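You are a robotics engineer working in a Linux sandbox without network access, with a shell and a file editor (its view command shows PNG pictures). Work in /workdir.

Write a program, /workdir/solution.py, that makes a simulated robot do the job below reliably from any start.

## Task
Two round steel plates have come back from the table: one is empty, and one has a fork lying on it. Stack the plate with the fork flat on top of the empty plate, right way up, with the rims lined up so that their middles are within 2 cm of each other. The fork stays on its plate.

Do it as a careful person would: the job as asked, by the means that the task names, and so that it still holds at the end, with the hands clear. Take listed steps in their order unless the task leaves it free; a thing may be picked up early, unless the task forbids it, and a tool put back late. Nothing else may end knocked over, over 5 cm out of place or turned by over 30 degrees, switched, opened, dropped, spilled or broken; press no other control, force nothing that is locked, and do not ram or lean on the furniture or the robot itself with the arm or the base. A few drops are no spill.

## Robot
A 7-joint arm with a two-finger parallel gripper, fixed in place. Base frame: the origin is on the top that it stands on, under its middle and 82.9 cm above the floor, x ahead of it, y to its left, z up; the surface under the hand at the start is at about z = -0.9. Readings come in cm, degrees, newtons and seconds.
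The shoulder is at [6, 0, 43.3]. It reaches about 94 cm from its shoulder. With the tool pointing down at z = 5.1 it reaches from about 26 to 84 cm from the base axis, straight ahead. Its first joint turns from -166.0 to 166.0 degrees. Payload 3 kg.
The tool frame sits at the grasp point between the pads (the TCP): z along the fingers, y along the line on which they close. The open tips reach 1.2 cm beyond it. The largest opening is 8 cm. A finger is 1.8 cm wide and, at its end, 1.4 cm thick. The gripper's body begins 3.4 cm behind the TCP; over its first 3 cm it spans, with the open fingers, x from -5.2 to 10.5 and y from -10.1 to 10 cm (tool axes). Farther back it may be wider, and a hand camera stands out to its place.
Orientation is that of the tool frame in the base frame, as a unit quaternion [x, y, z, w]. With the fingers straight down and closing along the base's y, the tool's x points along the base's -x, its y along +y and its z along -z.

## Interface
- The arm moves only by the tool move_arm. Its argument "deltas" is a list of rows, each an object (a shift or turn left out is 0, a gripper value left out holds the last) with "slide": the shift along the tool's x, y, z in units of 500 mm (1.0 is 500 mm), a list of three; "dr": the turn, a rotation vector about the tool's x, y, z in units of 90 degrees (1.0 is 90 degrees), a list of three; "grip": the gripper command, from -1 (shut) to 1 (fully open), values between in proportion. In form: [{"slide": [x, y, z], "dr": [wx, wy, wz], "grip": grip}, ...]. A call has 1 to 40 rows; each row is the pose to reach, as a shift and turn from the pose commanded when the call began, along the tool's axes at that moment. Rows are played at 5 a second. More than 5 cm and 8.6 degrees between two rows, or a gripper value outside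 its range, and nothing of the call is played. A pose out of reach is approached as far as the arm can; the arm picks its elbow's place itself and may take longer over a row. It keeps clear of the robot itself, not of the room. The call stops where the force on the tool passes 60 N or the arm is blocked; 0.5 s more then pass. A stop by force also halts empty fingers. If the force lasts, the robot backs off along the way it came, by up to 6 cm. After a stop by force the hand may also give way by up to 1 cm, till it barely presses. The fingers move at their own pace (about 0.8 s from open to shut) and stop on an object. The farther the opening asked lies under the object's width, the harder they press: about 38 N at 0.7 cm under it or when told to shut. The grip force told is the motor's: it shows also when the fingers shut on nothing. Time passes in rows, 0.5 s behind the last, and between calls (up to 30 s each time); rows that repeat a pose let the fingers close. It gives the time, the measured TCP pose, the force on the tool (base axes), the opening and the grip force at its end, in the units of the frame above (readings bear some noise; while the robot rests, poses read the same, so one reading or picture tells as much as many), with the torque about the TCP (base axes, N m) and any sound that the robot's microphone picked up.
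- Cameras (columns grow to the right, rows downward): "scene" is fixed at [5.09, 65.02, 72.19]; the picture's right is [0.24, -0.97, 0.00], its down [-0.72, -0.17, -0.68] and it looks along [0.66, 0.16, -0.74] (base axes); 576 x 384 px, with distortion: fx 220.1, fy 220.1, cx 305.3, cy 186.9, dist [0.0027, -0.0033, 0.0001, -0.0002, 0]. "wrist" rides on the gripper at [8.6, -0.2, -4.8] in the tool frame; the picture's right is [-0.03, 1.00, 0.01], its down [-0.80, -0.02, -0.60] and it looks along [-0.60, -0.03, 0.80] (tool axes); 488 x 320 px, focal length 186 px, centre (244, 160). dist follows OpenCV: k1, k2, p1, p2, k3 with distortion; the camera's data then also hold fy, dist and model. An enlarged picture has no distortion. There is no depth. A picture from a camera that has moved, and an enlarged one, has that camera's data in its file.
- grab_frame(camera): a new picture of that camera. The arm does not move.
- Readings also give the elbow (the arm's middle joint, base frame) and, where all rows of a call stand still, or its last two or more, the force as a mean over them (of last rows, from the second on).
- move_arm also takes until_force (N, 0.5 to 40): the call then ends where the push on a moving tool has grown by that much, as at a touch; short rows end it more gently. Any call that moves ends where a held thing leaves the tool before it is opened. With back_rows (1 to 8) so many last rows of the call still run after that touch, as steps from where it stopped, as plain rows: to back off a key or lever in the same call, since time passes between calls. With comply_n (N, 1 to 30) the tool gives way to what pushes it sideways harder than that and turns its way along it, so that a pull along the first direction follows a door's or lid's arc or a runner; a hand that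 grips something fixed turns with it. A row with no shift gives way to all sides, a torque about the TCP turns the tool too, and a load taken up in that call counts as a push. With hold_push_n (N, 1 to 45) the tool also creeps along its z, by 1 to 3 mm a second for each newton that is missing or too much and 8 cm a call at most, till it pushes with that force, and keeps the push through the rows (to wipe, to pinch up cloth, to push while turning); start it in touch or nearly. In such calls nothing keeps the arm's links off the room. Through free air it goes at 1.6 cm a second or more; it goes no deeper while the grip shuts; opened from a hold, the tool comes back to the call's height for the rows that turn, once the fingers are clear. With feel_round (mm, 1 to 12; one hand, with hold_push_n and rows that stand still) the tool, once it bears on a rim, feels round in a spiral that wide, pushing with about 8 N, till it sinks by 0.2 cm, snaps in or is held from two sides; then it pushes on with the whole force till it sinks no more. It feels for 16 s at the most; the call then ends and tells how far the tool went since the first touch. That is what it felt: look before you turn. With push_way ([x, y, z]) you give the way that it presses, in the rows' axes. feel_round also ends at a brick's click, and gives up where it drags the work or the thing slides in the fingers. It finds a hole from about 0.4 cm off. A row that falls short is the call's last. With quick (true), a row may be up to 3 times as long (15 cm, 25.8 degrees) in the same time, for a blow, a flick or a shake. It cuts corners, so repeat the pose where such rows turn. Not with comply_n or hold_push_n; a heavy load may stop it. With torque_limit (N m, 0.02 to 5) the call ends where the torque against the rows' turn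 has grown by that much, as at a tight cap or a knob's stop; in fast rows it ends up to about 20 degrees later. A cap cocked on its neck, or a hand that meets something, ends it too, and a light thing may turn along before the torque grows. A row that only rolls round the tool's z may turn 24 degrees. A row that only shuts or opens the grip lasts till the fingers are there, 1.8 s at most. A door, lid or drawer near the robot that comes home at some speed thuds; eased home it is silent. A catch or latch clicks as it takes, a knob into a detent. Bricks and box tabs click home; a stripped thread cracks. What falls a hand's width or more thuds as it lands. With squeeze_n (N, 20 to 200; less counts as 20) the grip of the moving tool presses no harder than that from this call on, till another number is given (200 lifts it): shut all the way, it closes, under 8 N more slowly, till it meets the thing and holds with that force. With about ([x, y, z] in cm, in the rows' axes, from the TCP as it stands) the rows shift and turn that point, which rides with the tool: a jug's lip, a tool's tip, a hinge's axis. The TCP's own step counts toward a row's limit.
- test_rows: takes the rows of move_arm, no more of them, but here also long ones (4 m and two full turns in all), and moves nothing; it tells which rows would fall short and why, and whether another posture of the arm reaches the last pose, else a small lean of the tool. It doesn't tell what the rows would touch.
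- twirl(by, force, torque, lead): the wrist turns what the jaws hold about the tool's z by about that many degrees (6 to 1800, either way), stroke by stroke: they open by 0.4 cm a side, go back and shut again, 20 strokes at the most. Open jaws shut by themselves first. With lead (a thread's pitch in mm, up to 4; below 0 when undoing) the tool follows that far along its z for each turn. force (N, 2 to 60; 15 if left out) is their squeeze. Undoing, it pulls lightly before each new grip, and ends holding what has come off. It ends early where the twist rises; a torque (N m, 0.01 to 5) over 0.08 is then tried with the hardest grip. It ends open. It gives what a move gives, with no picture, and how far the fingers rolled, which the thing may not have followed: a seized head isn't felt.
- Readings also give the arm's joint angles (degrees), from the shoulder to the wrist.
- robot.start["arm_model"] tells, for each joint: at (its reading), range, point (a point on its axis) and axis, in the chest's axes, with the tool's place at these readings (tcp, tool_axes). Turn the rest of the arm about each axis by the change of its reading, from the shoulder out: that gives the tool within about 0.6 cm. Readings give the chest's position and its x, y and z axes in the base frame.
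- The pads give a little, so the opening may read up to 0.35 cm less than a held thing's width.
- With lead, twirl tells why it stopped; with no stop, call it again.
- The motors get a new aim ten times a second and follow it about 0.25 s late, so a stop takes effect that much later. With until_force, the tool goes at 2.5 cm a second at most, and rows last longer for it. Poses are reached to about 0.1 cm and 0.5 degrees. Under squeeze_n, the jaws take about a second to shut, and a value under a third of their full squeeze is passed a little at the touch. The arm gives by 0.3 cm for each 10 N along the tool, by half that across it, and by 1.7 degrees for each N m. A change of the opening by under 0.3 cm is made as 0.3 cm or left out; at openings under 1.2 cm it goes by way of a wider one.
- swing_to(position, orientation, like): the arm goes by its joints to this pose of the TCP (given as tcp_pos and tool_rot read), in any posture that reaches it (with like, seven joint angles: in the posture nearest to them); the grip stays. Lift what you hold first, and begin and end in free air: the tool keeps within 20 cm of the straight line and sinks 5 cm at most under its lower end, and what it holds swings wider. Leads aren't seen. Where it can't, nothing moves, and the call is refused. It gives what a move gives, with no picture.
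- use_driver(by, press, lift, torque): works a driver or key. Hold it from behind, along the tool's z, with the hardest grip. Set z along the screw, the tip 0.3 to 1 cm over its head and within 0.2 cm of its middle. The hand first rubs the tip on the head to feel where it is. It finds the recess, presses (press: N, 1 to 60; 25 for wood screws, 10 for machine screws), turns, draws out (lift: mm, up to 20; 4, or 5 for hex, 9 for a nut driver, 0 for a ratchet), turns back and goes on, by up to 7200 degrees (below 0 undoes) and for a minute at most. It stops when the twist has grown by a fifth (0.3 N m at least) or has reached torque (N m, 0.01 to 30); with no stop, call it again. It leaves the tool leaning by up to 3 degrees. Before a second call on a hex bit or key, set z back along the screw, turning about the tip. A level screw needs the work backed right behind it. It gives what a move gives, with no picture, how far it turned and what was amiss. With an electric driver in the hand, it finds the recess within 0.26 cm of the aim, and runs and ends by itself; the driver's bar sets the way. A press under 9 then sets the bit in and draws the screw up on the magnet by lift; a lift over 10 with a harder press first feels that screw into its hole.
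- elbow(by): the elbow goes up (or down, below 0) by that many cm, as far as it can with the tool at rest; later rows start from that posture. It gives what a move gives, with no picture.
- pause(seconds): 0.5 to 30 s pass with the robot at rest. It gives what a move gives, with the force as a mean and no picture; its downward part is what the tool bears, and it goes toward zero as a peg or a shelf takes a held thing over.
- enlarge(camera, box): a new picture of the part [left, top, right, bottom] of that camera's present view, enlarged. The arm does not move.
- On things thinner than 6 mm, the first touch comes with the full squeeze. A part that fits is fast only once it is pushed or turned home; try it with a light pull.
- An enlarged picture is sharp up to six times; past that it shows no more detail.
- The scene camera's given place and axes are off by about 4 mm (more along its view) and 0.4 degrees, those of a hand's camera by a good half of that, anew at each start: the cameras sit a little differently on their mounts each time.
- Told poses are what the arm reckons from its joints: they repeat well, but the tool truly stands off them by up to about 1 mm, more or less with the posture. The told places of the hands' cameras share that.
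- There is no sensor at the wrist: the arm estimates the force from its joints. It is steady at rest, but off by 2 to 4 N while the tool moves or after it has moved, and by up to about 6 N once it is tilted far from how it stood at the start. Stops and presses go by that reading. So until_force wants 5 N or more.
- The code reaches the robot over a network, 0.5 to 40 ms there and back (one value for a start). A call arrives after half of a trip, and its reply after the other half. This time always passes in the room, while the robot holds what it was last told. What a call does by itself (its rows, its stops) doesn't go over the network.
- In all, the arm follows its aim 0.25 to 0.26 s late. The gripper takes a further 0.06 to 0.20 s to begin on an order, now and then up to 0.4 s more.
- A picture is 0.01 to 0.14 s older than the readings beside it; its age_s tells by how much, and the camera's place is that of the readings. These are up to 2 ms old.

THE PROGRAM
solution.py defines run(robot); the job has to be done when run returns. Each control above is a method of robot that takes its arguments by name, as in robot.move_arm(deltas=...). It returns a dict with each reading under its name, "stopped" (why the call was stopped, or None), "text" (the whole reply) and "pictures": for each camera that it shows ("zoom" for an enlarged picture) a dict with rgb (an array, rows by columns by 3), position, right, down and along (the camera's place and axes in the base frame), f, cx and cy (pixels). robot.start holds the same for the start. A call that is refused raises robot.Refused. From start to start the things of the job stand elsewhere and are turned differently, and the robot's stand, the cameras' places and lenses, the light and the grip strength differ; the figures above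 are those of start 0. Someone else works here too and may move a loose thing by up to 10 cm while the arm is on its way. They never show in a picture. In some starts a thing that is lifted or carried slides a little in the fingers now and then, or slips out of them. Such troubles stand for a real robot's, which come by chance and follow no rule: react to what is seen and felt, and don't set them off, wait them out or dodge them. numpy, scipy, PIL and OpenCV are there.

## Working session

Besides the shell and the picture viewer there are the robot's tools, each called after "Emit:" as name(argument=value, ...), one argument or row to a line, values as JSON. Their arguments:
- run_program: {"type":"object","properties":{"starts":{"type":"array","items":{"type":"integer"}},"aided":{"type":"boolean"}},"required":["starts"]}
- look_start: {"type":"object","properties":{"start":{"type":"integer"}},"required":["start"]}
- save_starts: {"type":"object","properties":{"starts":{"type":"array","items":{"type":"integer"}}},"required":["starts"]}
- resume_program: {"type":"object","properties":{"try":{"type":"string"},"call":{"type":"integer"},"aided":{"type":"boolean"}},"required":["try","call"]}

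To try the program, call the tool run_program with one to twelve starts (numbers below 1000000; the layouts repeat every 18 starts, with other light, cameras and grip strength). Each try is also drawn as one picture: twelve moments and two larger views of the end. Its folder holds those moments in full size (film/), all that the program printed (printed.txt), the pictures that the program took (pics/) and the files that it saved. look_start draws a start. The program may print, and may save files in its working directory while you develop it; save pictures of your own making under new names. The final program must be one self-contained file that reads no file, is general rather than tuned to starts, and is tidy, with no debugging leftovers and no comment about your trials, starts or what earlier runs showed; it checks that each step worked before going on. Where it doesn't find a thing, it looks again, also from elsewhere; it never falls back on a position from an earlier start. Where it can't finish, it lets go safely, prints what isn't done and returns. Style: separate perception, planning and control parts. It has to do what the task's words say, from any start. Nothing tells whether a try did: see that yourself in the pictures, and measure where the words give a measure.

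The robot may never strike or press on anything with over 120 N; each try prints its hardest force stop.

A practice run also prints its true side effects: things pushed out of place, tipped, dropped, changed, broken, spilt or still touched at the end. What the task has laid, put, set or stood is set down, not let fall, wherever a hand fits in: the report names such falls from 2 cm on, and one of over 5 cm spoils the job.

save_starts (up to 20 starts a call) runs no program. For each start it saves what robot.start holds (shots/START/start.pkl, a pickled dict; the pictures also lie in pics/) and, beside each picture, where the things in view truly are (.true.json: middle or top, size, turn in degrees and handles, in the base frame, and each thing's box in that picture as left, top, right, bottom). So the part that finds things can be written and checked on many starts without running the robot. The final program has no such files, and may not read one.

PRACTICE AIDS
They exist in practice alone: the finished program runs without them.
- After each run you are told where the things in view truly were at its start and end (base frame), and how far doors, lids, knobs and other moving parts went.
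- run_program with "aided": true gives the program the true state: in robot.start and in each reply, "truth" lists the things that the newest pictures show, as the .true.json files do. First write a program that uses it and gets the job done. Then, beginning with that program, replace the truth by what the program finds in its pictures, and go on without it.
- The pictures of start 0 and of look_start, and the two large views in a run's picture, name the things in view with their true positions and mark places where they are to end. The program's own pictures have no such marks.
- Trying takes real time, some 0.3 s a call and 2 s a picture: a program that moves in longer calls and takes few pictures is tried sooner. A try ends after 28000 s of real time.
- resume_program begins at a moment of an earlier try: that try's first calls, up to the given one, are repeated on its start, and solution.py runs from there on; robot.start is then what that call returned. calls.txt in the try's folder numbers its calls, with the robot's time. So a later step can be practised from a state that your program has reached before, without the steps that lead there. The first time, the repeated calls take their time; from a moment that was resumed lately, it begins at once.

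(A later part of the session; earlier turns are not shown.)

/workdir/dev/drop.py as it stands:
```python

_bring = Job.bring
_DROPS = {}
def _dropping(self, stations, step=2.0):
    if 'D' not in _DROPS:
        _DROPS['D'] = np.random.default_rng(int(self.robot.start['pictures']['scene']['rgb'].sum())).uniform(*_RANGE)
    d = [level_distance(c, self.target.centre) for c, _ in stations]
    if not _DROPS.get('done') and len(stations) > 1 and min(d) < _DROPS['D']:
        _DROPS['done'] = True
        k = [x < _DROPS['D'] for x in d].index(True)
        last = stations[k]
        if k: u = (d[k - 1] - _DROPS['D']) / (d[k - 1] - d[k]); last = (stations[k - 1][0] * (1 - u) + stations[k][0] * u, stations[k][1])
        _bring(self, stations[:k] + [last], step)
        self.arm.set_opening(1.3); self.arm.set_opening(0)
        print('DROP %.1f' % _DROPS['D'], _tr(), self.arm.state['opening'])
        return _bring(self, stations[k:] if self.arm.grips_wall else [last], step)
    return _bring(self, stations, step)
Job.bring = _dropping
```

```bash
cd /workdir && sed -n '/def look_over/,$p' dev/core.py
```

```text
    def look_over(self, expected):
        """Look down on each expected plate; tells whether both plates were made out."""
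        sightings, looks = [], []
        for aim in sorted(expected, key=lambda rim: -level_distance(rim.centre, self.reach.shoulder)):
            views = []
            for pose in survey_poses(self.reach, aim.centre):
                self.travel(pose)
                views.append(self.arm.look())
            self.arm.raise_elbow()
            found = measure_plates(views, expected, self.radius_spread)
            looks.append((views, aim.centre, [plate.rim for plate in found]))
            sightings += [(level_distance(plate.rim.centre, aim.centre), plate) for plate in found]
        plates = []
        for _, plate in sorted(sightings, key=lambda sighting: sighting[0]):
            if len(plates) < 2 and all(level_distance(plate.rim.centre, known.rim.centre) > 3 for known in plates):
                plates.append(plate)
        plates.sort(key=lambda plate: -plate.fork.score)
        if len(plates) == 2 and shows_fork(plates[0]) and plates[0].fork.score > 1.5 * plates[1].fork.score:
            self.target = Rim.of(plates[1].rim.centre, UP, plates[1].rim.radius)
        elif len(plates) != 1 or self.put_side is None:
            return False
        elif not (covers(plates[0].rim, self.target) and shows_fork(plates[0]) or lies_on(plates[0].rim, self.target)):
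            return False
        self.plate = plates[0]
        counter_z = self.target.centre[2] - PLATE_HEIGHT
        rims = [self.plate.rim, self.target]
        counter, things = zip(*(map_surroundings(views, place, rims + seen, counter_z) for views, place, seen in looks))
        self.space = Space(np.vstack(counter), np.vstack(things), rims, counter_z)
        return True

    def fork_has_slid(self):
        return shows_fork(self.plate) and fork_offset(self.plate) > self.fork_home + FORK_WITHIN

    def slide_fork_back(self):
        """Draw a fork that has slid back to where it lay, without lifting it; tells whether it tried."""
        if not (self.fork_has_slid() and self.fork_slides_left):
            return False
        for begin, end in plan_fork_slides(self.space, self.reach, self.plate, self.fork_home)[:8]:
            if self.arm.can_reach([begin.shifted(25 * UP), begin, end]):
                self.fork_slides_left -= 1
                self.arm.set_opening(OPENING)
                self.travel(begin.shifted(3.5 * UP))
                if self.arm.feel([begin]):
                    self.arm.go([self.arm.pose.shifted(0.2 * UP)])
                self.arm.set_opening(0.0)
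                if self.arm.state["opening"] > WALL_IN_GRIP[0]:
                    self.arm.feel([self.arm.pose.shifted(end.position - begin.position)])
                self.arm.set_opening(OPENING)
                self.arm.go([self.arm.pose.shifted(4 * UP)], step=1.0)
                return True
        return False

    def choose_sides(self):
        rim = self.plate.rim
        for pick, put in plan_sides(self.space, self.reach, self.plate, self.target, self.last_facing)[:15]:
            grasp = pinch_pose(rim, pick)
            seated = Hold.by_wall(rim.radius).pose(self.target.centre + SEAT_LIFT * UP, put)
            if self.arm.can_reach([grasp.shifted(25 * UP), grasp, seated.shifted(3 * UP), seated]):
                self.pick_side, self.put_side = pick, put
                return
        raise Setback("the hand has no clear place within reach at the plates")

    def pick(self):
        """Come down on the wall, looking twice on the way, and pinch it as deep as there is room."""
        rim, side, views = self.plate.rim, self.pick_side, []
        self.arm.set_opening(OPENING)
        self.travel(pinch_pose(rim, side).shifted(12 * UP))
        rim = self.look_again(views, rim)
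        self.arm.go([pinch_pose(rim, side).backed(3.5)], step=3.0)
        rim = self.look_again(views, rim)
        on_rim, room = pinch_pose(rim, side, 0), pinch_depth(rim, side, self.target)
        stands_free = room == PINCH_DEPTH and not lies_on(rim, self.target) and not covers(rim, self.target)
        touched = self.arm.probe(pinch_pose(rim, side, 0 if stands_free else room))
        if on_rim.to_tool(self.arm.pose.position)[2] < LEAST_DEPTH - 0.15:
            raise Setback("the fingers met something before they were astride the wall")
        if stands_free:
            self.arm.set_opening(NARROW_OPENING)
            touched = self.arm.probe(pinch_pose(rim, side, BOTTOM_DEPTH + self.depth_doubt))
        deeper = on_rim.to_tool(self.arm.pose.position)[2] - BOTTOM_DEPTH
        if touched:
            self.arm.go([self.arm.pose.backed(0.1)])
        self.arm.set_opening(0.0)
        if not self.arm.grips_wall:
            raise Setback("the fingers did not close on the plate's wall")
        self.note_close_look(rim)
        if stands_free and touched:
            self.note_touch(deeper)
        depth = pinch_pose(self.plate.rim, side, 0).to_tool(self.arm.pose.position)[2]
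        self.hold, self.trail = Hold.by_wall(rim.radius, depth), []

    def look_again(self, views, rim):
        """The rim refined by one more picture, which has to show it where it was."""
        views.append(self.arm.look())
        fit = search_near(views, rim, 0.3, 0.3, 0.7, self.radius_spread / 3)
        if judge_rim(views[-1:], fit.rim).score < 0.55 or np.linalg.norm(fit.rim.centre - rim.centre) > 1.5:
            raise Setback("the plate with the fork is no longer where it was")
        return fit.rim

    def note_close_look(self, rim):
        """Keep the rim as seen from close by; a like plate on the same counter shares its size and height."""
        self.plate, self.radius_spread = self.plate._replace(rim=rim), FIXED
        if (not lies_on(rim, self.target) and abs(rim.radius / self.target.radius - 1) < 0.025
                and abs(rim.centre[2] - self.target.centre[2]) < 0.9):
            self.target = Rim.of(np.r_[self.target.centre[:2], rim.centre[2]], UP, rim.radius)

    def note_touch(self, deeper):
        """The counter was felt this much deeper than it looked: correct the camera and what it measured."""
        self.arm.camera_error += deeper
        self.depth_doubt = 0.0
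        shift = self.arm.pose.rotation.apply([0, 0, deeper])
        self.plate = self.plate._replace(rim=self.plate.rim.shifted(shift))
        self.target = self.target.shifted(shift * UP)

    def note_put_down(self, rim):
        self.plate, self.hold = self.plate._replace(rim=rim), None
        self.last_facing = azimuth_of(self.arm.pose.rotation.apply([0, 1, 0]))

    def check_grip(self):
        if not self.arm.grips_wall:
            raise Setback("the plate slipped out of the fingers")

    def check_hold(self):
        """Measure how the plate hangs in the fingers now; returns the picture."""
        view = self.arm.look()
        fit = measure_held(view, self.arm.pose, self.hold.rim(self.arm.pose))
        if fit.score < 0.55:
            raise Setback("the plate is not seen clearly in the hand")
        self.hold = Hold(self.arm.pose, fit.rim)
        if self.hold.sag > MOST_SAG:
            self.trail = []
            raise Setback("the plate sags in the fingers")
        return view

    def check_target(self):
        if has_moved(self.arm.look("scene").without_plate(self.hold.rim(self.arm.pose)), self.target):
            raise Setback("the empty plate is no longer where it was")

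    def carrying_poses(self, stations):
        return [clear_of_counter(self.hold.pose(centre, side), self.target) for centre, side in stations]

    def bring(self, stations, step=2.0):
        """Move the held plate, level, through the stations."""
        poses = self.carrying_poses(stations)
        stopped = self.arm.move(poses, step, turn=4.0)
        self.check_grip()
        misses = [np.linalg.norm(pose.position - self.arm.pose.position) for pose in poses]
        self.trail += stations[:int(np.argmin(misses)) + 1]
        if stopped or misses[-1] > 1.0:
            raise Setback(f"the plate did not get where it was to go ({stopped or 'out of reach'})")

    def level_at(self, height, side):
        """Look at the held plate and level it at this height until it is seen so; returns its station."""
        for _ in range(4):
            self.check_hold()
            held = self.hold.rim(self.arm.pose)
            side += wrapped(azimuth_of(self.arm.pose.position - held.centre) - side)
            station = np.r_[held.centre[:2], height], side
            if held.tilt < 2.5 and abs(held.centre[2] - height) < 0.7:
                return station
            self.bring([station], step=0.7)
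        raise Setback("the plate does not stay level in the fingers")

    def carry(self):
        """Lift the plate and bring it over the empty one, looking again before the rims cross."""
        rim = self.plate.rim
        height = max(carry_height(rim.centre, self.target, LOW_LIFT), rim.points()[:, 2].max() + 0.8)
        self.bring([(np.r_[rim.centre[:2], height], self.pick_side)], step=0.7)
        centre, side = self.level_at(height, self.pick_side)
        self.check_target()
        route = plan_route(self.space, self.hold, centre, self.target, (side, self.put_side))
        apart = [level_distance(place, self.target.centre) > 2 * self.target.radius + 1 for place, _ in route]
        crossing = apart.index(False)
        self.trail = []
        if crossing > 1:
            self.bring(route[:crossing])
            centre, side = route[crossing - 1]
            self.level_at(centre[2], side)
        self.bring(route[crossing:])

    def line_up(self):
        """Centre the held plate, level, over the rim that shows from under it."""
        for attempt in range(5):
            view = self.check_hold()
            held = self.hold.rim(self.arm.pose)
            fit = measure_lower([view], held, self.target, 0.3 if attempt else 1.2)
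            if fit.score < 0.6 or fit.seen < 0.08:
                raise Setback("the empty plate is not seen under the held one")
            self.target = fit.rim
            if attempt and level_distance(held.centre, self.target.centre) < 0.5 and held.tilt < 1 + attempt:
                return
            self.bring([(self.target.centre + HOVER_LIFT * UP, self.put_side)], step=0.7)
        self.trail = []
        raise Setback("the rims do not line up")

    def lower(self, poses):
        """Lower the held plate until something bears; returns how far it still is over its seat."""
        self.trail = []
        self.arm.move(poses, step=0.3, turn=1.0, until_force=1.5 * TOUCH)
        self.check_grip()
        return self.hold.rim(self.arm.pose).centre[2] - self.target.centre[2] - SEAT_LIFT

    def seat(self):
        """Lower the plate into the other, gripping higher where the outer finger meets the lower rim first."""
        gap = self.lower(seating_poses(self.hold, self.target, self.put_side))
        if gap > 1.3:
            raise Setback("the plate was stopped above the empty one")
        if gap > 0.15:
            rim = self.hold.rim(self.arm.pose)
            self.arm.release()
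            self.arm.go([self.arm.pose.backed(gap)])
            self.arm.set_opening(0.0)
            self.hold = Hold(self.arm.pose, rim)
            self.check_grip()
            self.check_hold()
            self.lower(seating_poses(self.hold, self.target, self.put_side)[-2:])
        self.note_put_down(self.hold.rim(self.arm.pose))
        self.arm.release()
        self.arm.go([self.arm.pose.backed(4)], step=0.8)

    def inspect(self):
        """Measure the stack and its fork from close by while the hand rises from it."""
        seated = Rim.of(self.target.centre + SEAT_LIFT * UP, UP, self.plate.rim.radius)
        close = pinch_pose(seated, self.put_side).backed(4)
        if np.linalg.norm(close.position - self.arm.pose.position) > 3:
            self.arm.set_opening(RELEASE_OPENING)
            self.travel(close)
        views = [self.arm.look()]
        for _ in range(2):
            self.arm.go([self.arm.pose.shifted(8 * UP)])
            views.append(self.arm.look())
        upper = search_plate(views, seated, 0.5, 0.3, 3.5, FIXED)
        lower = measure_lower(views, upper.rim, self.target, 0.4)
        if upper.score < 0.55:
            raise Setback("the plate is not seen where it was set down")
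        if lower.score > 0.6 and lower.seen > 0.05:
            self.target = lower.rim
        self.plate = Plate(upper.rim, find_fork(views[1:], upper.rim))

    def let_go(self):
        """Take a held plate back and set it down, then lift the open hand away."""
        if self.hold and self.arm.grips_wall and self.trail:
            self.arm.move(self.carrying_poses(reversed(self.trail)), step=2.0, turn=4.0)
        if self.hold and self.arm.grips_wall:
            self.arm.probe(resting_pose(self.arm.pose, self.hold.rim(self.arm.pose), self.target))
        if self.hold:
            centre = self.hold.rim(self.arm.pose).centre
            self.note_put_down(Rim.of(np.r_[centre[:2], self.target.centre[2] + 0.8], UP, self.hold.radius))
        if self.arm.state["opening"] < RELEASE_OPENING - 0.3:
            self.arm.release()
        if self.arm.pose.position[2] < TRAVEL_Z - 5:
            self.arm.move([self.arm.pose.backed(4)], step=1.0)
            self.arm.move([self.arm.pose.shifted((TRAVEL_Z - self.arm.pose.position[2]) * UP)])


def run(robot):
    Job(robot).run()
```

Emit:
resume_program(
  try="019_start118",
  call=170,
  aided=true,
)

```text
start 118: the program ran to its end; ended at 308 s after 45 calls; force stops 0; side effects: none; picture: runs/020_start118/film.png
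truly, at the start (base frame, cm): steel plate middle [33.1, 35.0, 1.1], turned -132.0 degrees; steel plate middle [75.2, 49.9, 1.1], turned -44.0 degrees; rice tin lid middle [55.4, -2.9, 9.4], turned -175.0 degrees; rice tin middle [55.4, -2.9, 4.9], turned -175.0 degrees; lump of jaggery middle [44.0, -8.9, 1.6], turned -173.0 degrees; lump of jaggery middle [40.7, -6.9, 1.6], turned -162.0 degrees; red gas valve middle [54.9, -29.0, 19.7], turned to 0.0 degrees (shut 90.0, open 0.0); jaggery bowl middle [41.4, -9.5, 1.7], turned 172.0 degrees; lump of jaggery middle [42.1, -12.1, 1.5], turned -175.0 degrees; lump of jaggery middle [38.8, -10.1, 1.8], turned -175.0 degrees; tea pan middle [49.9, 11.8, 4.8], turned -132.0 degrees; steel tumbler middle [28.3, -1.1, 4.5], turned -132.0 degrees; rice cooker plug middle [78.7, -12.0, 20.9], turned -132.0 degrees; steel tumbler middle [32.4, 10.6, 4.5], turned -113.0 degrees; rice cooker lid middle [76.5, 8.1, 17.6], turned -132.0 degrees; small tea tin lid middle [68.0, -15.2, 4.9], turned -146.0 degrees
truly, at the end (base frame, cm): steel plate middle [76.1, 49.9, 2.7], turned -122.0 degrees; steel plate middle [76.2, 49.7, 1.1], turned -44.0 degrees; fork middle [76.2, 49.9, 2.9], turned -122.0 degrees; small steel bowl middle [58.0, 33.0, 1.9], turned -130.0 degrees; blender speed dial middle [88.1, 35.3, 8.4], turned to 0.0 degrees (shut 0.0, open 120.0); kitchen spray bottle middle [97.6, 51.9, 11.1], turned -171.0 degrees; sponge middle [67.9, 82.9, 1.5]; top left drawer unit drawer middle [55.5, 41.6, -13.0], slid to 0.0 (shut 0.0, open 47.5); blender jug middle [93.3, 27.3, 25.2], turned -132.0 degrees; dish cloth middle [90.0, 70.3, 0.0], its own corners [[89.3, 86.9, 0.0], [73.8, 70.4, 0.1], [90.4, 54.6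, 0.0], [105.9, 71.1, 0.0]], 100% lying open; blender lid middle [95.0, 29.1, 36.1], turned -132.0 degrees; tea pan middle [49.9, 11.8, 4.8], turned -132.0 degrees; blender middle [95.0, 29.1, 7.4], turned -132.0 degrees; tea strainer middle [43.0, 22.0, 2.3], turned -132.0 degrees
truly, parts that move: red gas valve turns from 90 (shut) to 0 (open) degrees: 0 at the start, 0 to 0 on the way, 0 at the end; rice cooker heat dial turns from 210 (shut) to 0 (open) degrees: 210 at the start, 210 to 210 on the way, 210 at the end; blender speed dial turns from 0 (shut) to 120 (open) degrees: 0 at the start, 0 to 0 on the way, 0 at the end; kitchen spray bottle trigger turns from 0 (shut) to 20 (open) degrees: -0 at the start, -0 to -0 on the way, -0 at the end; top left drawer unit drawer slides from 0 (shut) to 475 (open) mm: 0 at the start, 0 to 0 on the way, 0 at the end; second left drawer unit drawer slides from 0 (shut) to 475 (open) mm: 0 at the start, 0 to 0 on the way, 0 at the end; top sink unit drawer slides from 0 (shut) to 475 (open) mm: 0 at the start, 0 to 0 on the way, 0 at the end
erra [-0.2  -0.1   0.05] tilt 5.4/5 r 12.53
9 True [63.69, 51.9, 4.55] [-1.1, 1.8, 0.7] 0.31 a [75.7, 50.0, 2.5] -124 4 | b [75.9, 49.8, 1.1] -46 0 | f [75.8, 50.0, 2.8] -124 4
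15 True [64.01, 51.63, 4.45] [-2.1, 0.5, 1.9] 0.37 a [76.1, 49.9, 2.7] -123 3 | b [76.2, 49.7, 1.1] -45 0 | f [76.2, 49.9, 2.9] -123 3
25 False [64.06, 51.54, 4.35] [-0.5, 2.6, 7.7] 0.43 a [76.2, 49.9, 2.7] -123 3 | b [76.3, 49.7, 1.1] -44 0 | f [76.3, 49.9, 2.9] -122 3
a [76.1, 49.9, 2.7] -122 3 | b [76.2, 49.7, 1.1] -44 0 | f [76.2, 49.9, 2.9] -122 3
TRUE [-0.1  0.2  1.6] tilt 3 fork [0.1 0.  0.2]
```

```bash
cd /workdir && (cat dev/core.py dev/spy.py dev/drop.py; echo "_RANGE=(1,24)") > solution.py && python3 -c "import ast;ast.parse(open('solution.py').read())" && cat dev/spy.py
```

```text
# ======== practice wrapper
import pickle as _pk, builtins as _b, traceback as _tb, time as _time
np.set_printoptions(precision=2, suppress=True, linewidth=200)
_L = []; _P = []; _T = {}
def _log(*a): _L.append(' '.join(str(x) for x in a))
def print(*a): _log('PRINT', *a); _b.print(*a)
def _up(r):
    if 'truth' not in r: return
    pl = [t for t in r['truth'] if t['name'] == 'steel plate']
    if len(pl) == 2:
        if 'a' not in _T: pl.sort(key=lambda t: np.hypot(*t['centre'][:2]))
        else:
            d = lambda x, y: np.linalg.norm(np.subtract(x['centre'], y['centre']) * [1, 1, 4]) + abs((x['yaw'] - y['yaw'] + 180) % 360 - 180) / 5
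            if d(pl[0], _T['b']) < d(pl[1], _T['b']): pl = pl[::-1]
        _T['a'], _T['b'] = pl
    elif len(pl) == 1 and 'a' in _T:
        x = pl[0]; b = _T['b']
        _T['b' if abs(x['centre'][2] - b['centre'][2]) < 0.15 and level_distance(x['centre'], b['centre']) < 12 else 'a'] = x
    for t in r['truth']:
        if t['name'] == 'fork': _T['f'] = t
        elif t['name'] in ('small steel bowl', 'tea strainer', 'sponge', 'tea pan', 'dish cloth', 'blender jug', 'blender lid', 'kitchen spray bottle', 'rice cooker lid'):
            o = _T.get(t['name'])
            if o and (level_distance(o['centre'], t['centre']) > 0.15 or abs(o.get('yaw', 0) - t.get('yaw', 0)) > 1): print('MOVED', t['name'], o['centre'], t['centre'])
            _T[t['name']] = t
def _tr(): return ' | '.join('%s %s %d %d' % (k, _T[k]['centre'], _T[k]['yaw'], _T[k]['tilt']) for k in 'abf' if k in _T and 'yaw' in _T[k])
class _Spy:
    def __init__(s, r): s.r = r; s.start = r.start; s.Refused = r.Refused; s.st = r.start; _up(r.start); _log('start', _tr())
    def move_arm(s, **k):
        r = s.st = s.r.move_arm(**k); _up(r)
        _log('move n%d t%.1f' % (len(k['deltas']), r['time']), r['tcp_pos'], 'F', r['wrist_force'], 'op', r['opening'], 'J', np.round(r['joint angles']).astype(int), (r['stopped'] or '')[:70], '\n        ', _tr()); return r
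    def elbow(s, **k):
        try: r = s.st = s.r.elbow(**k)
        except s.Refused as x: _log('elbow refused', x); raise
        _log('elbow t%.1f' % r['time'], r['tcp_pos'], np.round(r['joint angles']).astype(int), r['stopped']); return r
    def test_rows(s, **k):
        r = s.r.test_rows(**k); _log('test', r['text'][:300]); return r
    def grab_frame(s, camera):
        r = s.r.grab_frame(camera=camera); _up(r)
        _P.append(dict(camera=camera, pic=dict(r['pictures'][camera]), state={k: v for k, v in s.st.items() if k not in ('pictures', 'truth')}, T=dict(_T), who=[f.name for f in _tb.extract_stack()[-5:-2]]))
        _log('pic', len(_P) - 1, camera, _P[-1]['who']); return r
def _err(rim, k):
    if k not in _T: return '%s tilt %.1f r %.2f' % (rim.centre, rim.tilt, rim.radius)
    return 'err%s %s tilt %.1f/%d r %.2f' % (k, rim.centre - 1.2 * rim.normal - _T[k]['centre'], rim.tilt, _T[k]['tilt'], rim.radius)
def _nearest(rim): return min('ab', key=lambda k: np.linalg.norm(rim.centre - 1.2 * rim.normal - _T[k]['centre'])) if 'a' in _T else 'a'
def _wrap(name, show, owner=None):
    f = getattr(owner, name) if owner else globals()[name]
    def g(*a, **k):
        t = _time.process_time(); o = f(*a, **k); _log('##', name, '%.1fs' % (_time.process_time() - t), show(o, a)); return o
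    if owner: setattr(owner, name, g)
    else: globals()[name] = g
_wrap('measure_held', lambda o, a: _err(o.rim, 'a') + ' q %.2f depth %.2f' % (o.score, (o.rim.centre - a[1].position) @ o.rim.normal))
_wrap('measure_lower', lambda o, a: _err(o.rim, 'b') + ' q %.2f seen %.2f' % (o.score, o.seen))
_wrap('measure_plates', lambda o, a: [_err(p.rim, _nearest(p.rim)) + ' fork %.2f' % p.fork.score for p in o])
_wrap('plan_sides', lambda o, a: np.array(o[:2]).ravel())
_wrap('plan_route', lambda o, a: np.array([np.r_[c, s] for c, s in o[::5]]).round(0).tolist())
_wrap('look_again', lambda o, a: _err(o, 'a'), Job)
_wrap('note_touch', lambda o, a: 'deeper %.2f grip %.0f ' % (a[1], a[0].arm.state['grasp_force']) + _err(a[0].plate.rim, 'a'), Job)
_wrap('check_hold', lambda o, a: 'sag %.1f' % a[0].hold.sag, Job)
_wrap('report', lambda o, a: _err(a[0].plate.rim, 'a') + ' fork %.2f' % a[0].plate.fork.score, Job)
_run = run
def run(robot):
    try: _run(_Spy(robot))
    except Exception: _log(_tb.format_exc()); _b.print(_tb.format_exc()[-600:])
    if 'a' in _T:
        print('TRUE', np.subtract(_T['a']['centre'], _T['b']['centre']), 'tilt', _T['a']['tilt'], 'fork', np.subtract(_T['f']['centre'], _T['a']['centre']))
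    open('log.txt', 'w').write('\n'.join(_L) + '\n')
    _pk.dump(dict(P=_P, start={k: v for k, v in robot.start.items() if k != 'pictures'}), open('data.pkl', 'wb'))
```

Emit:
run_program(
  starts=[28,30,19,10,5,15],
  aided=true,
)

```text
start 28: the program ran to its end; ended at 454 s after 307 calls; force stops 0; side effects: none; picture: runs/021_start28/film.png
truly, at the start (base frame, cm): steel plate middle [33.1, 35.0, 1.1], turned -132.0 degrees; steel plate middle [75.2, 49.9, 1.1], turned -44.0 degrees; rice tin lid middle [55.4, -2.9, 9.4], turned -175.0 degrees; rice tin middle [55.4, -2.9, 4.9], turned -175.0 degrees; rice cooker plug middle [78.7, -12.0, 20.9], turned -132.0 degrees; rice cooker lid middle [76.5, 8.1, 17.6], turned -132.0 degrees; small tea tin lid middle [68.0, -15.2, 4.9], turned -146.0 degrees; red gas valve middle [54.9, -29.0, 19.7], turned to 0.0 degrees (shut 90.0, open 0.0); lump of jaggery middle [44.0, -8.9, 1.6], turned -173.0 degrees; tea pan middle [49.9, 11.8, 4.8], turned -132.0 degrees; lump of jaggery middle [40.7, -6.9, 1.6], turned -162.0 degrees; small tea tin middle [68.0, -15.2, 2.6], turned -146.0 degrees; jaggery bowl middle [41.4, -9.5, 1.7], turned 172.0 degrees; lump of jaggery middle [42.1, -12.1, 1.5], turned -175.0 degrees; rice cooker heat dial middle [68.3, 15.4, 5.1], turned to 210.0 degrees (shut 210.0, open 0.0); lump of jaggery middle [38.8, -10.1, 1.8], turned -175.0 degrees
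truly, at the end (base frame, cm): steel plate middle [58.1, 56.3, 2.7], turned -120.0 degrees; steel plate middle [75.3, 49.9, 1.1], turned -43.0 degrees; fork middle [56.8, 57.5, 2.7], turned -112.0 degrees; small steel bowl middle [58.0, 33.0, 1.9], turned -130.0 degrees
truly, parts that move: red gas valve turns from 90 (shut) to 0 (open) degrees: 0 at the start, 0 to 0 on the way, 0 at the end; rice cooker heat dial turns from 210 (shut) to 0 (open) degrees: 210 at the start, 210 to 210 on the way, 210 at the end; blender speed dial turns from 0 (shut) to 120 (open) degrees: 0 at the start, 0 to 0 on the way, 0 at the end; kitchen spray bottle trigger turns from 0 (shut) to 20 (open) degrees: -0 at the start, -0 to -0 on the way, -0 at the end
Setback: the plate slipped out of the fingers.
Setback: the plate sags in the fingers.
Setback: the plate sags in the fingers.
Setback: the plate is not seen clearly in the hand.
DROP 13.2 a [62.2, 54.5, 3.3] -128 13 | b [75.2, 49.9, 1.1] -44 0 | f [62.1, 55.6, 3.4] -122 13 0.0
Setback: the plate slipped out of the fingers.
Setback: the plate sags in the fingers.
Setback: the plate sags in the fingers.
Setback: the plate sags in the fingers.
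Not done: the plate with the fork is not stacked flat on the empty plate.
TRUE [-17.2   6.4   1.6] tilt 9 fork [-1.3  1.2  0. ]

start 30: the program ran to its end; ended at 147 s after 105 calls; force stops 0; side effects: none; picture: runs/021_start30/film.png
truly, at the start (base frame, cm): steel plate middle [32.9, 23.9, 0.6], turned -138.0 degrees; steel plate middle [75.5, 32.8, 0.6], turned -55.0 degrees; fork middle [32.9, 23.9, 0.8], turned -138.0 degrees; tea strainer middle [41.3, 9.9, 1.9], turned -138.0 degrees; small steel bowl middle [60.0, 20.6, 1.4], turned -93.0 degrees; tea pan middle [49.5, 0.4, 4.3], turned -142.0 degrees; steel tumbler middle [29.6, -3.9, 3.9], turned -138.0 degrees; top left drawer unit drawer middle [55.9, 28.0, -13.6], slid to 0.0 (shut 0.0, open 47.5); rice cooker heat dial middle [65.8, 0.6, 4.6], turned to 210.0 degrees (shut 210.0, open 0.0)
truly, at the end (base frame, cm): steel plate middle [75.6, 32.8, 2.3], turned -130.0 degrees; steel plate middle [75.5, 32.8, 0.6], turned -55.0 degrees; fork middle [74.7, 32.8, 2.5], turned -142.0 degrees; sponge middle [68.6, 62.6, 1.0]; small steel bowl middle [60.0, 20.6, 1.4], turned -93.0 degrees; blender speed dial middle [87.6, 18.1, 7.8], turned to 0.0 degrees (shut 0.0, open 120.0); dish cloth middle [93.3, 52.7, -0.6], its own corners [[94.5, 69.3, -0.6], [77.3, 54.6, -0.4], [92.0, 37.0, -0.6], [109.3, 51.8, -0.5]], 100% lying open; top left drawer unit drawer middle [55.9, 28.0, -13.6], slid to 0.0 (shut 0.0, open 47.5); blender jug middle [91.9, 9.5, 24.6], turned -138.0 degrees; blender lid middle [93.8, 11.2, 35.6], turned -138.0 degrees; rice cooker heat dial middle [65.8, 0.6, 4.6], turned to 210.0 degrees (shut 210.0, open 0.0); blender middle [93.8, 11.2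, 6.9], turned -138.0 degrees; tea pan middle [49.5, 0.4, 4.3], turned -142.0 degrees
truly, parts that move: top left drawer unit drawer slides from 0 (shut) to 475 (open) mm: 0 at the start, 0 to 0 on the way, 0 at the end; rice cooker heat dial turns from 210 (shut) to 0 (open) degrees: 210 at the start, 210 to 210 on the way, 210 at the end; blender speed dial turns from 0 (shut) to 120 (open) degrees: 0 at the start, 0 to 0 on the way, 0 at the end; blender drive turns from 0 (shut) to 180 (open) degrees: -0 at the start, -0 to -0 on the way, -0 at the end; second left drawer unit drawer slides from 0 (shut) to 475 (open) mm: 0 at the start, 0 to 0 on the way, 0 at the end; top sink unit drawer slides from 0 (shut) to 475 (open) mm: 0 at the start, 0 to 0 on the way, 0 at the end; kitchen spray bottle trigger turns from 0 (shut) to 20 (open) degrees: -0 at the start, -0 to -0 on the way, -0 at the end
DROP 15.4 a [66.2, 44.8, 2.5] -129 11 | b [75.5, 32.8, 0.6] -55 0 | f [62.2, 49.1, 1.6] -136 10 0.0
Setback: the plate slipped out of the fingers.
The plates are stacked: middles 0.1 cm apart, tilt 0.4 degrees.
TRUE [0.1 0.  1.7] tilt 1 fork [-0.9  0.   0.2]

start 19: the program ran to its end; ended at 282 s after 196 calls; force stops 0; side effects: none; picture: runs/021_start19/film.png
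truly, at the start (base frame, cm): steel plate middle [31.4, 33.1, 1.0], turned -134.0 degrees; steel plate middle [73.7, 43.8, 1.0], turned 48.0 degrees; small steel bowl middle [56.0, 31.9, 1.8], turned -96.0 degrees; rice cooker heat dial middle [66.0, 12.5, 4.9], turned to 210.0 degrees (shut 210.0, open 0.0); tea pan middle [48.7, 8.9, 4.7], turned -149.0 degrees; tea strainer middle [42.7, 20.7, 2.2], turned -127.0 degrees; blender speed dial middle [86.4, 31.7, 8.2], turned to 0.0 degrees (shut 0.0, open 120.0); rice cooker lid middle [74.0, 4.9, 17.5], turned -134.0 degrees; top left drawer unit drawer middle [54.0, 39.0, -13.2], slid to 0.0 (shut 0.0, open 47.5); fork middle [31.4, 33.1, 1.2], turned -134.0 degrees; blender jug middle [91.4, 23.5, 25.0], turned -134.0 degrees; rice cooker middle [74.0, 4.8, 7.4], turned -134.0 degrees; blender middle [93.1, 25.3, 7.2], turned -134.0 degrees; steel tumbler middle [31.2, 5.7, 4.3], turned -122.0 degrees; sponge middle [67.4, 71.7, 1.4]
truly, at the end (base frame, cm): steel plate middle [73.7, 43.8, 2.7], turned -143.0 degrees; steel plate middle [73.7, 43.8, 1.0], turned 48.0 degrees; fork middle [73.4, 43.7, 2.9], turned -134.0 degrees; small steel bowl middle [56.0, 31.9, 1.8], turned -96.0 degrees; sponge middle [67.4, 71.7, 1.4]; blender speed dial middle [86.4, 31.7, 8.2], turned to 0.0 degrees (shut 0.0, open 120.0); top left drawer unit drawer middle [54.0, 39.0, -13.2], slid to 0.0 (shut 0.0, open 47.5); blender jug middle [91.4, 23.5, 25.0], turned -134.0 degrees; dish cloth middle [89.3, 66.7, -0.2], its own corners [[89.2, 83.3, -0.2], [73.1, 67.2, -0.1], [89.3, 50.9, -0.2], [105.3, 67.0, -0.1]], 100% lying open; kitchen spray bottle middle [100.8, 51.8, 11.0], turned -158.0 degrees; rice cooker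 heat dial middle [66.0, 12.5, 4.9], turned to 210.0 degrees (shut 210.0, open 0.0); kitchen spray bottle trigger middle [103.7, 53.0, 17.8], turned to -0.0 degrees (shut 0.0, open 20.0); blender middle [93.1, 25.3, 7.2], turned -134.0 degrees; tea strainer middle [42.7, 20.7, 2.2], turned -127.0 degrees; tea pan middle [48.7, 8.9, 4.7], turned -149.0 degrees
truly, parts that move: rice cooker heat dial turns from 210 (shut) to 0 (open) degrees: 210 at the start, 210 to 210 on the way, 210 at the end; blender speed dial turns from 0 (shut) to 120 (open) degrees: 0 at the start, 0 to 0 on the way, 0 at the end; top left drawer unit drawer slides from 0 (shut) to 475 (open) mm: 0 at the start, 0 to 0 on the way, 0 at the end; kitchen spray bottle trigger turns from 0 (shut) to 20 (open) degrees: -0 at the start, -0 to -0 on the way, -0 at the end; blender drive turns from 0 (shut) to 180 (open) degrees: -0 at the start, -0 to -0 on the way, -0 at the end; second left drawer unit drawer slides from 0 (shut) to 475 (open) mm: 0 at the start, 0 to 0 on the way, 0 at the end; top sink unit drawer slides from 0 (shut) to 475 (open) mm: 0 at the start, 0 to 0 on the way, 0 at the end
Setback: the plate slipped out of the fingers.
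DROP 16.6 a [59.4, 51.7, 2.8] -140 11 | b [73.7, 43.8, 1.0] 48 0 | f [55.9, 53.3, 2.3] -130 11 0.0
Setback: the plate slipped out of the fingers.
Setback: the fingers met something before they were astride the wall.
Setback: the plate sags in the fingers.
The plates are stacked: middles 0.0 cm apart, tilt 0.1 degrees.
TRUE [0.  0.  1.7] tilt 0 fork [-0.3 -0.1  0.2]

start 10: the program ran to its end; ended at 291 s after 214 calls; force stops 0; side effects: fork was pushed out of place; picture: runs/021_start10/film.png
truly, at the start (base frame, cm): steel plate middle [33.1, 35.0, 1.1], turned -132.0 degrees; steel plate middle [75.2, 49.9, 1.1], turned -44.0 degrees; fork middle [33.1, 35.0, 1.4], turned -132.0 degrees; steel tumbler middle [32.4, 10.6, 4.5], turned -113.0 degrees; tea strainer middle [43.0, 22.0, 2.3], turned -132.0 degrees
truly, at the end (base frame, cm): steel plate middle [74.9, 50.8, 2.8], turned -109.0 degrees; steel plate middle [74.9, 50.8, 1.1], turned -44.0 degrees; fork middle [74.0, 48.3, 3.1], turned -53.0 degrees; blender speed dial middle [88.1, 35.3, 8.4], turned to 0.0 degrees (shut 0.0, open 120.0); sponge middle [67.9, 82.9, 1.5]; kitchen spray bottle middle [97.6, 51.9, 11.1], turned -171.0 degrees; dish cloth middle [90.0, 70.3, 0.0], its own corners [[89.3, 86.9, 0.0], [73.8, 70.4, 0.1], [90.4, 54.6, 0.0], [105.9, 71.1, 0.0]], 100% lying open; blender jug middle [93.3, 27.3, 25.2], turned -132.0 degrees; blender middle [95.0, 29.1, 7.4], turned -132.0 degrees; tea pan middle [49.9, 11.8, 4.8], turned -132.0 degrees
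truly, parts that move: rice cooker heat dial turns from 210 (shut) to 0 (open) degrees: 210 at the start, 210 to 210 on the way, 210 at the end; blender speed dial turns from 0 (shut) to 120 (open) degrees: 0 at the start, 0 to 0 on the way, 0 at the end
DROP 18.6 a [57.5, 53.8, 2.7] -130 9 | b [75.2, 49.9, 1.1] -44 0 | f [52.3, 56.6, 2.0] -120 9 0.0
Setback: the plate slipped out of the fingers.
Setback: the plate does not stay level in the fingers.
Setback: the plate sags in the fingers.
Setback: the plate sags in the fingers.
The plates are stacked: middles 0.0 cm apart, tilt 0.2 degrees.
The fork is on its plate, but has slid toward the wall.
TRUE [0.  0.  1.7] tilt 0 fork [-0.9 -2.5  0.3]

start 5: the program ran to its end; ended at 327 s after 220 calls; force stops 0; side effects: fork was pushed out of place; picture: runs/021_start5/film.png
truly, at the start (base frame, cm): steel plate middle [30.8, 30.3, 0.5], turned -135.0 degrees; steel plate middle [68.2, 38.2, 0.5], turned 140.0 degrees; tea pan middle [50.0, 4.2, 4.1], turned -127.0 degrees; tea strainer middle [39.9, 16.8, 1.5], turned -135.0 degrees; small steel bowl middle [52.0, 26.0, 1.2], turned -135.0 degrees; rice cooker heat dial middle [64.8, 8.8, 4.4], turned to 210.0 degrees (shut 210.0, open 0.0); rice cooker lid middle [72.6, 1.0, 17.0], turned -135.0 degrees; steel tumbler middle [30.7, 3.2, 3.8], turned -147.0 degrees; rice cooker middle [72.6, 1.0, 6.8], turned -135.0 degrees; fork middle [30.8, 30.3, 0.7], turned -135.0 degrees; rice tin lid middle [47.8, -15.9, 8.7], turned -175.0 degrees; rice tin middle [47.8, -15.9, 4.2], turned -175.0 degrees; steel tumbler middle [24.7, -7.2, 3.8], turned -130.0 degrees; lump of jaggery middle [34.9, -14.3, 0.8], turned -121.0 degrees; rice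 cooker plug middle [73.6, -19.2, 20.2], turned -135.0 degrees; lump of jaggery middle [36.3, -17.8, 0.7], turned -123.0 degrees
truly, at the end (base frame, cm): steel plate middle [69.6, 36.7, 1.9], turned -136.0 degrees; steel plate middle [69.2, 36.8, 0.5], turned 144.0 degrees; fork middle [65.5, 36.8, 1.8], turned -112.0 degrees; small steel bowl middle [52.0, 26.0, 1.2], turned -135.0 degrees; sponge middle [68.8, 70.7, 0.8]; blender speed dial middle [85.7, 27.5, 7.7], turned to 0.0 degrees (shut 0.0, open 120.0); blender jug middle [90.5, 19.2, 24.5], turned -135.0 degrees
truly, parts that move: rice cooker heat dial turns from 210 (shut) to 0 (open) degrees: 210 at the start, 210 to 210 on the way, 210 at the end; blender speed dial turns from 0 (shut) to 120 (open) degrees: 0 at the start, 0 to 0 on the way, 0 at the end; blender drive turns from 0 (shut) to 180 (open) degrees: -0 at the start, -0 to -0 on the way, -0 at the end; top left drawer unit drawer slides from 0 (shut) to 475 (open) mm: 0 at the start, 0 to 0 on the way, 0 at the end; second left drawer unit drawer slides from 0 (shut) to 475 (open) mm: 0 at the start, 0 to 0 on the way, 0 at the end; top sink unit drawer slides from 0 (shut) to 475 (open) mm: 0 at the start, 0 to 0 on the way, 0 at the end; kitchen spray bottle trigger turns from 0 (shut) to 20 (open) degrees: -0 at the start, -0 to -0 on the way, -0 at the end
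DROP 5.8 a [66.0, 43.0, 2.8] -134 4 | b [68.2, 38.2, 0.5] 140 0 | f [67.9, 39.9, 2.8] -127 4 0.23
Setback: the plate sags in the fingers.
Setback: the hand has no clear place within reach at the plates.
Setback: the hand has no clear place within reach at the plates.
Setback: the hand has no clear place within reach at the plates.
Setback: the hand has no clear place within reach at the plates.
Setback: the hand has no clear place within reach at the plates.
Setback: the hand has no clear place within reach at the plates.
Setback: the hand has no clear place within reach at the plates.
Not done: the plate with the fork is not stacked flat on the empty plate.
TRUE [ 0.4 -0.1  1.4] tilt 4 fork [-4.1  0.1 -0.1]

start 15: the program ran to its end; ended at 215 s after 145 calls; force stops 0; side effects: none; picture: runs/021_start15/film.png
truly, at the start (base frame, cm): steel plate middle [28.4, 29.7, 1.0], turned -128.0 degrees; steel plate middle [65.8, 42.9, 1.0], turned -27.0 degrees; fork middle [28.4, 29.7, 1.3], turned -128.0 degrees; small steel bowl middle [48.7, 32.4, 1.8], turned -142.0 degrees; tea strainer middle [39.2, 17.4, 2.3], turned -128.0 degrees; steel tumbler middle [32.4, 3.0, 4.4], turned -123.0 degrees; tea pan middle [50.8, 11.2, 4.7], turned -134.0 degrees
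truly, at the end (base frame, cm): steel plate middle [65.9, 42.8, 2.7], turned 177.0 degrees; steel plate middle [65.9, 42.8, 1.0], turned -27.0 degrees; fork middle [65.7, 43.2, 2.9], turned 177.0 degrees; small steel bowl middle [48.7, 32.4, 1.8], turned -142.0 degrees; sponge middle [59.1, 77.2, 1.4]; blender speed dial middle [83.3, 33.6, 8.3], turned to 0.0 degrees (shut 0.0, open 120.0); dish cloth middle [82.9, 68.7, -0.1], its own corners [[81.2, 85.2, -0.1], [66.7, 67.7, 0.0], [84.3, 53.0, -0.1], [98.8, 70.5, -0.1]], 100% lying open; blender jug middle [89.1, 25.9, 25.0], turned -128.0 degrees; blender lid middle [90.6, 27.9, 36.0], turned -128.0 degrees
truly, parts that move: blender speed dial turns from 0 (shut) to 120 (open) degrees: 0 at the start, 0 to 0 on the way, 0 at the end; rice cooker heat dial turns from 210 (shut) to 0 (open) degrees: 210 at the start, 210 to 210 on the way, 210 at the end; blender drive turns from 0 (shut) to 180 (open) degrees: -0 at the start, -0 to -0 on the way, -0 at the end; top left drawer unit drawer slides from 0 (shut) to 475 (open) mm: 0 at the start, 0 to 0 on the way, 0 at the end; second left drawer unit drawer slides from 0 (shut) to 475 (open) mm: 0 at the start, 0 to 0 on the way, 0 at the end
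DROP 17.8 a [50.8, 51.9, 2.7] -131 10 | b [65.8, 42.9, 1.0] -27 0 | f [50.4, 51.9, 2.8] -132 10 0.0
Setback: the plate slipped out of the fingers.
Setback: the plate with the fork is no longer where it was.
Setback: the plate does not stay level in the fingers.
The plates are stacked: middles 0.0 cm apart, tilt 1.0 degrees.
TRUE [0.  0.  1.7] tilt 1 fork [-0.2  0.4  0.2]
```

```bash
cd /workdir && cat dev/lg.py; grep -E "^##|PRINT" runs/021_start28/log.txt | grep -vE "measure_plates|plan_route" | cut -c1-150
```

```text
import sys,re
L=open(f'/workdir/runs/{sys.argv[1]}/log.txt').read().replace('\n         ',' ').split('\n')
t0,t1=map(float,sys.argv[2:4]); t=0; last=''
for l in L:
    m=re.search(r' t(\d+\.\d)',l)
    if m: t=float(m[1])
    if l.startswith('pic') or not t0<=t<=t1: continue
    if l.startswith('move'):
        h,_,tr=l.partition(' a [')
        if tr==last and 'stopped' not in h and len(sys.argv)<5: continue
        h=re.sub(r'stopped in row (\d+): (.{22}).*',r'STOP\1 \2',h)
        l=h+(' a ['+tr if tr!=last else ''); last=tr
    print(re.sub(r' +',' ',l.replace(',','')).replace('[ ','[')[:230])
## plan_sides 0.0s [167.73 171.1  162.73 171.1 ]
## look_again 0.1s erra [-0.36 -0.13 -0.19] tilt 0.2/0 r 12.55
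## look_again 0.2s erra [-0.32 -0.14 -0.23] tilt 0.2/0 r 12.57
## note_touch 0.0s deeper -0.40 grip 23 erra [-0.05 -1.02  0.14] tilt 0.2/0 r 12.57
## measure_held 0.3s erra [-0.05 -0.11 -0.06] tilt 0.5/1 r 12.57 q 0.84 depth 0.26
## check_hold 0.3s sag 0.5
PRINT Setback: the plate slipped out of the fingers.
## plan_sides 0.0s [169.2 166.1 164.2 166.1]
## look_again 0.2s erra [-0.51 -0.1   0.17] tilt 0.2/0 r 12.56
## look_again 0.3s erra [-0.49 -0.12  0.18] tilt 0.3/0 r 12.56
## measure_held 0.3s erra [-0.06 -0.07 -0.01] tilt 0.5/1 r 12.56 q 0.84 depth 0.37
## check_hold 0.3s sag 0.4
## measure_held 0.4s erra [-0.46 -0.08  0.16] tilt 10.4/10 r 12.56 q 0.84 depth 0.01
## check_hold 0.4s sag 10.7
## measure_held 0.4s erra [-0.57  0.08  0.06] tilt 5.9/5 r 12.56 q 0.68 depth 0.09
## check_hold 0.4s sag 16.6
## measure_held 0.4s erra [-0.67  0.08  0.03] tilt 11.5/11 r 12.56 q 0.77 depth 0.00
PRINT Setback: the plate sags in the fingers.
## plan_sides 0.0s [162.42 171.1  167.42 171.1 ]
## look_again 0.1s erra [-0.49 -0.08  0.17] tilt 0.1/0 r 12.56
## look_again 0.3s erra [-0.49 -0.1   0.2 ] tilt 0.2/0 r 12.56
## measure_held 0.3s erra [-0.38 -0.69  0.22] tilt 8.5/8 r 12.56 q 0.78 depth 0.24
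## check_hold 0.3s sag 8.7
## measure_held 0.3s erra [-0.37 -0.58  0.06] tilt 5.5/5 r 12.56 q 0.64 depth 0.18
## check_hold 0.4s sag 13.9
## measure_held 0.4s erra [-0.36  0.06 -0.03] tilt 10.8/11 r 12.56 q 0.94 depth -0.19
PRINT Setback: the plate sags in the fingers.
## plan_sides 0.0s [162.46 171.1  167.46 171.1 ]
## look_again 0.1s erra [-0.46 -0.04  0.18] tilt 0.1/0 r 12.56
## look_again 0.3s erra [-0.44 -0.06  0.17] tilt 0.2/0 r 12.56
## measure_held 0.4s erra [-0.27 -0.88  0.11] tilt 0.9/0 r 12.56 q 0.53 depth 0.73
PRINT Setback: the plate is not seen clearly in the hand.
## plan_sides 0.0s [162.91 171.1  157.91 171.1 ]
## look_again 0.1s erra [-0.5  -0.05  0.18] tilt 0.2/0 r 12.56
## look_again 0.2s erra [-0.49 -0.07  0.16] tilt 0.2/0 r 12.56
## measure_held 0.3s erra [-0.23 -0.85  0.06] tilt 1.0/0 r 12.56 q 0.56 depth 0.71
## check_hold 0.3s sag 0.8
## measure_held 0.4s erra [-0.24 -0.73  0.09] tilt 0.3/1 r 12.56 q 0.64 depth 0.69
## check_hold 0.4s sag 0.9
PRINT DROP 13.2 a [62.2, 54.5, 3.3] -128 13 | b [75.2, 49.9, 1.1] -44 0 | f [62.1, 55.6, 3.4] -122 13 0.0
PRINT Setback: the plate slipped out of the fingers.
## plan_sides 0.0s [199.6  171.12 304.6  256.12]
## look_again 0.1s erra [-0.31 -0.29  0.13] tilt 12.6/13 r 12.55
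## look_again 0.3s erra [-0.32 -0.29  0.18] tilt 12.5/13 r 12.55
## measure_held 0.4s erra [-0.04 -0.28  0.03] tilt 7.4/7 r 12.55 q 0.82 depth -0.11
## check_hold 0.4s sag 6.6
## measure_held 0.4s erra [-0.27 -0.21  0.01] tilt 6.9/7 r 12.55 q 0.77 depth -0.08
## check_hold 0.4s sag 13.6
## measure_held 0.3s erra [-0.38 -0.17 -0.  ] tilt 8.4/8 r 12.55 q 0.72 depth -0.06
## check_hold 0.4s sag 21.9
## measure_held 0.4s erra [-0.51 -0.23 -0.01] tilt 9.6/9 r 12.55 q 0.70 depth 0.04
PRINT Setback: the plate sags in the fingers.
## plan_sides 0.0s [201.04 171.11 206.04 171.11]
## look_again 0.1s erra [-0.39 -0.36  0.12] tilt 10.8/11 r 12.54
## look_again 0.3s erra [-0.37 -0.36  0.1 ] tilt 10.8/11 r 12.54
## measure_held 0.4s erra [-0.12 -0.26  0.07] tilt 5.7/6 r 12.54 q 0.85 depth -0.31
## check_hold 0.4s sag 5.5
## measure_held 0.4s erra [-0.24 -0.25 -0.01] tilt 7.0/7 r 12.54 q 0.75 depth -0.29
## check_hold 0.4s sag 12.3
## measure_held 0.4s erra [-0.33 -0.17 -0.06] tilt 7.0/7 r 12.54 q 0.78 depth -0.27
## check_hold 0.4s sag 19.4
## measure_held 0.4s erra [-0.43 -0.17 -0.06] tilt 7.4/7 r 12.54 q 0.74 depth -0.19
PRINT Setback: the plate sags in the fingers.
## plan_sides 0.0s [201.87 171.1  206.87 171.1 ]
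## look_again 0.2s erra [-0.38 -0.31  0.17] tilt 9.8/10 r 12.53
## look_again 0.3s erra [-0.37 -0.32  0.17] tilt 9.7/10 r 12.53
## measure_held 0.4s erra [-0.12 -0.31  0.05] tilt 4.6/5 r 12.53 q 0.84 depth -0.35
## check_hold 0.4s sag 4.1
## measure_held 0.4s erra [-0.29 -0.46  0.15] tilt 6.2/6 r 12.53 q 0.86 depth -0.13
## check_hold 0.4s sag 10.3
## measure_held 0.4s erra [-0.41 -0.27  0.02] tilt 6.2/6 r 12.53 q 0.77 depth -0.16
## check_hold 0.4s sag 16.2
## measure_held 0.4s erra [-0.59 -0.3  -0.02] tilt 6.3/5 r 12.53 q 0.75 depth -0.09
PRINT Setback: the plate sags in the fingers.
PRINT Not done: the plate with the fork is not stacked flat on the empty plate.
PRINT TRUE [-17.2   6.4   1.6] tilt 9 fork [-1.3  1.2  0. ]
```

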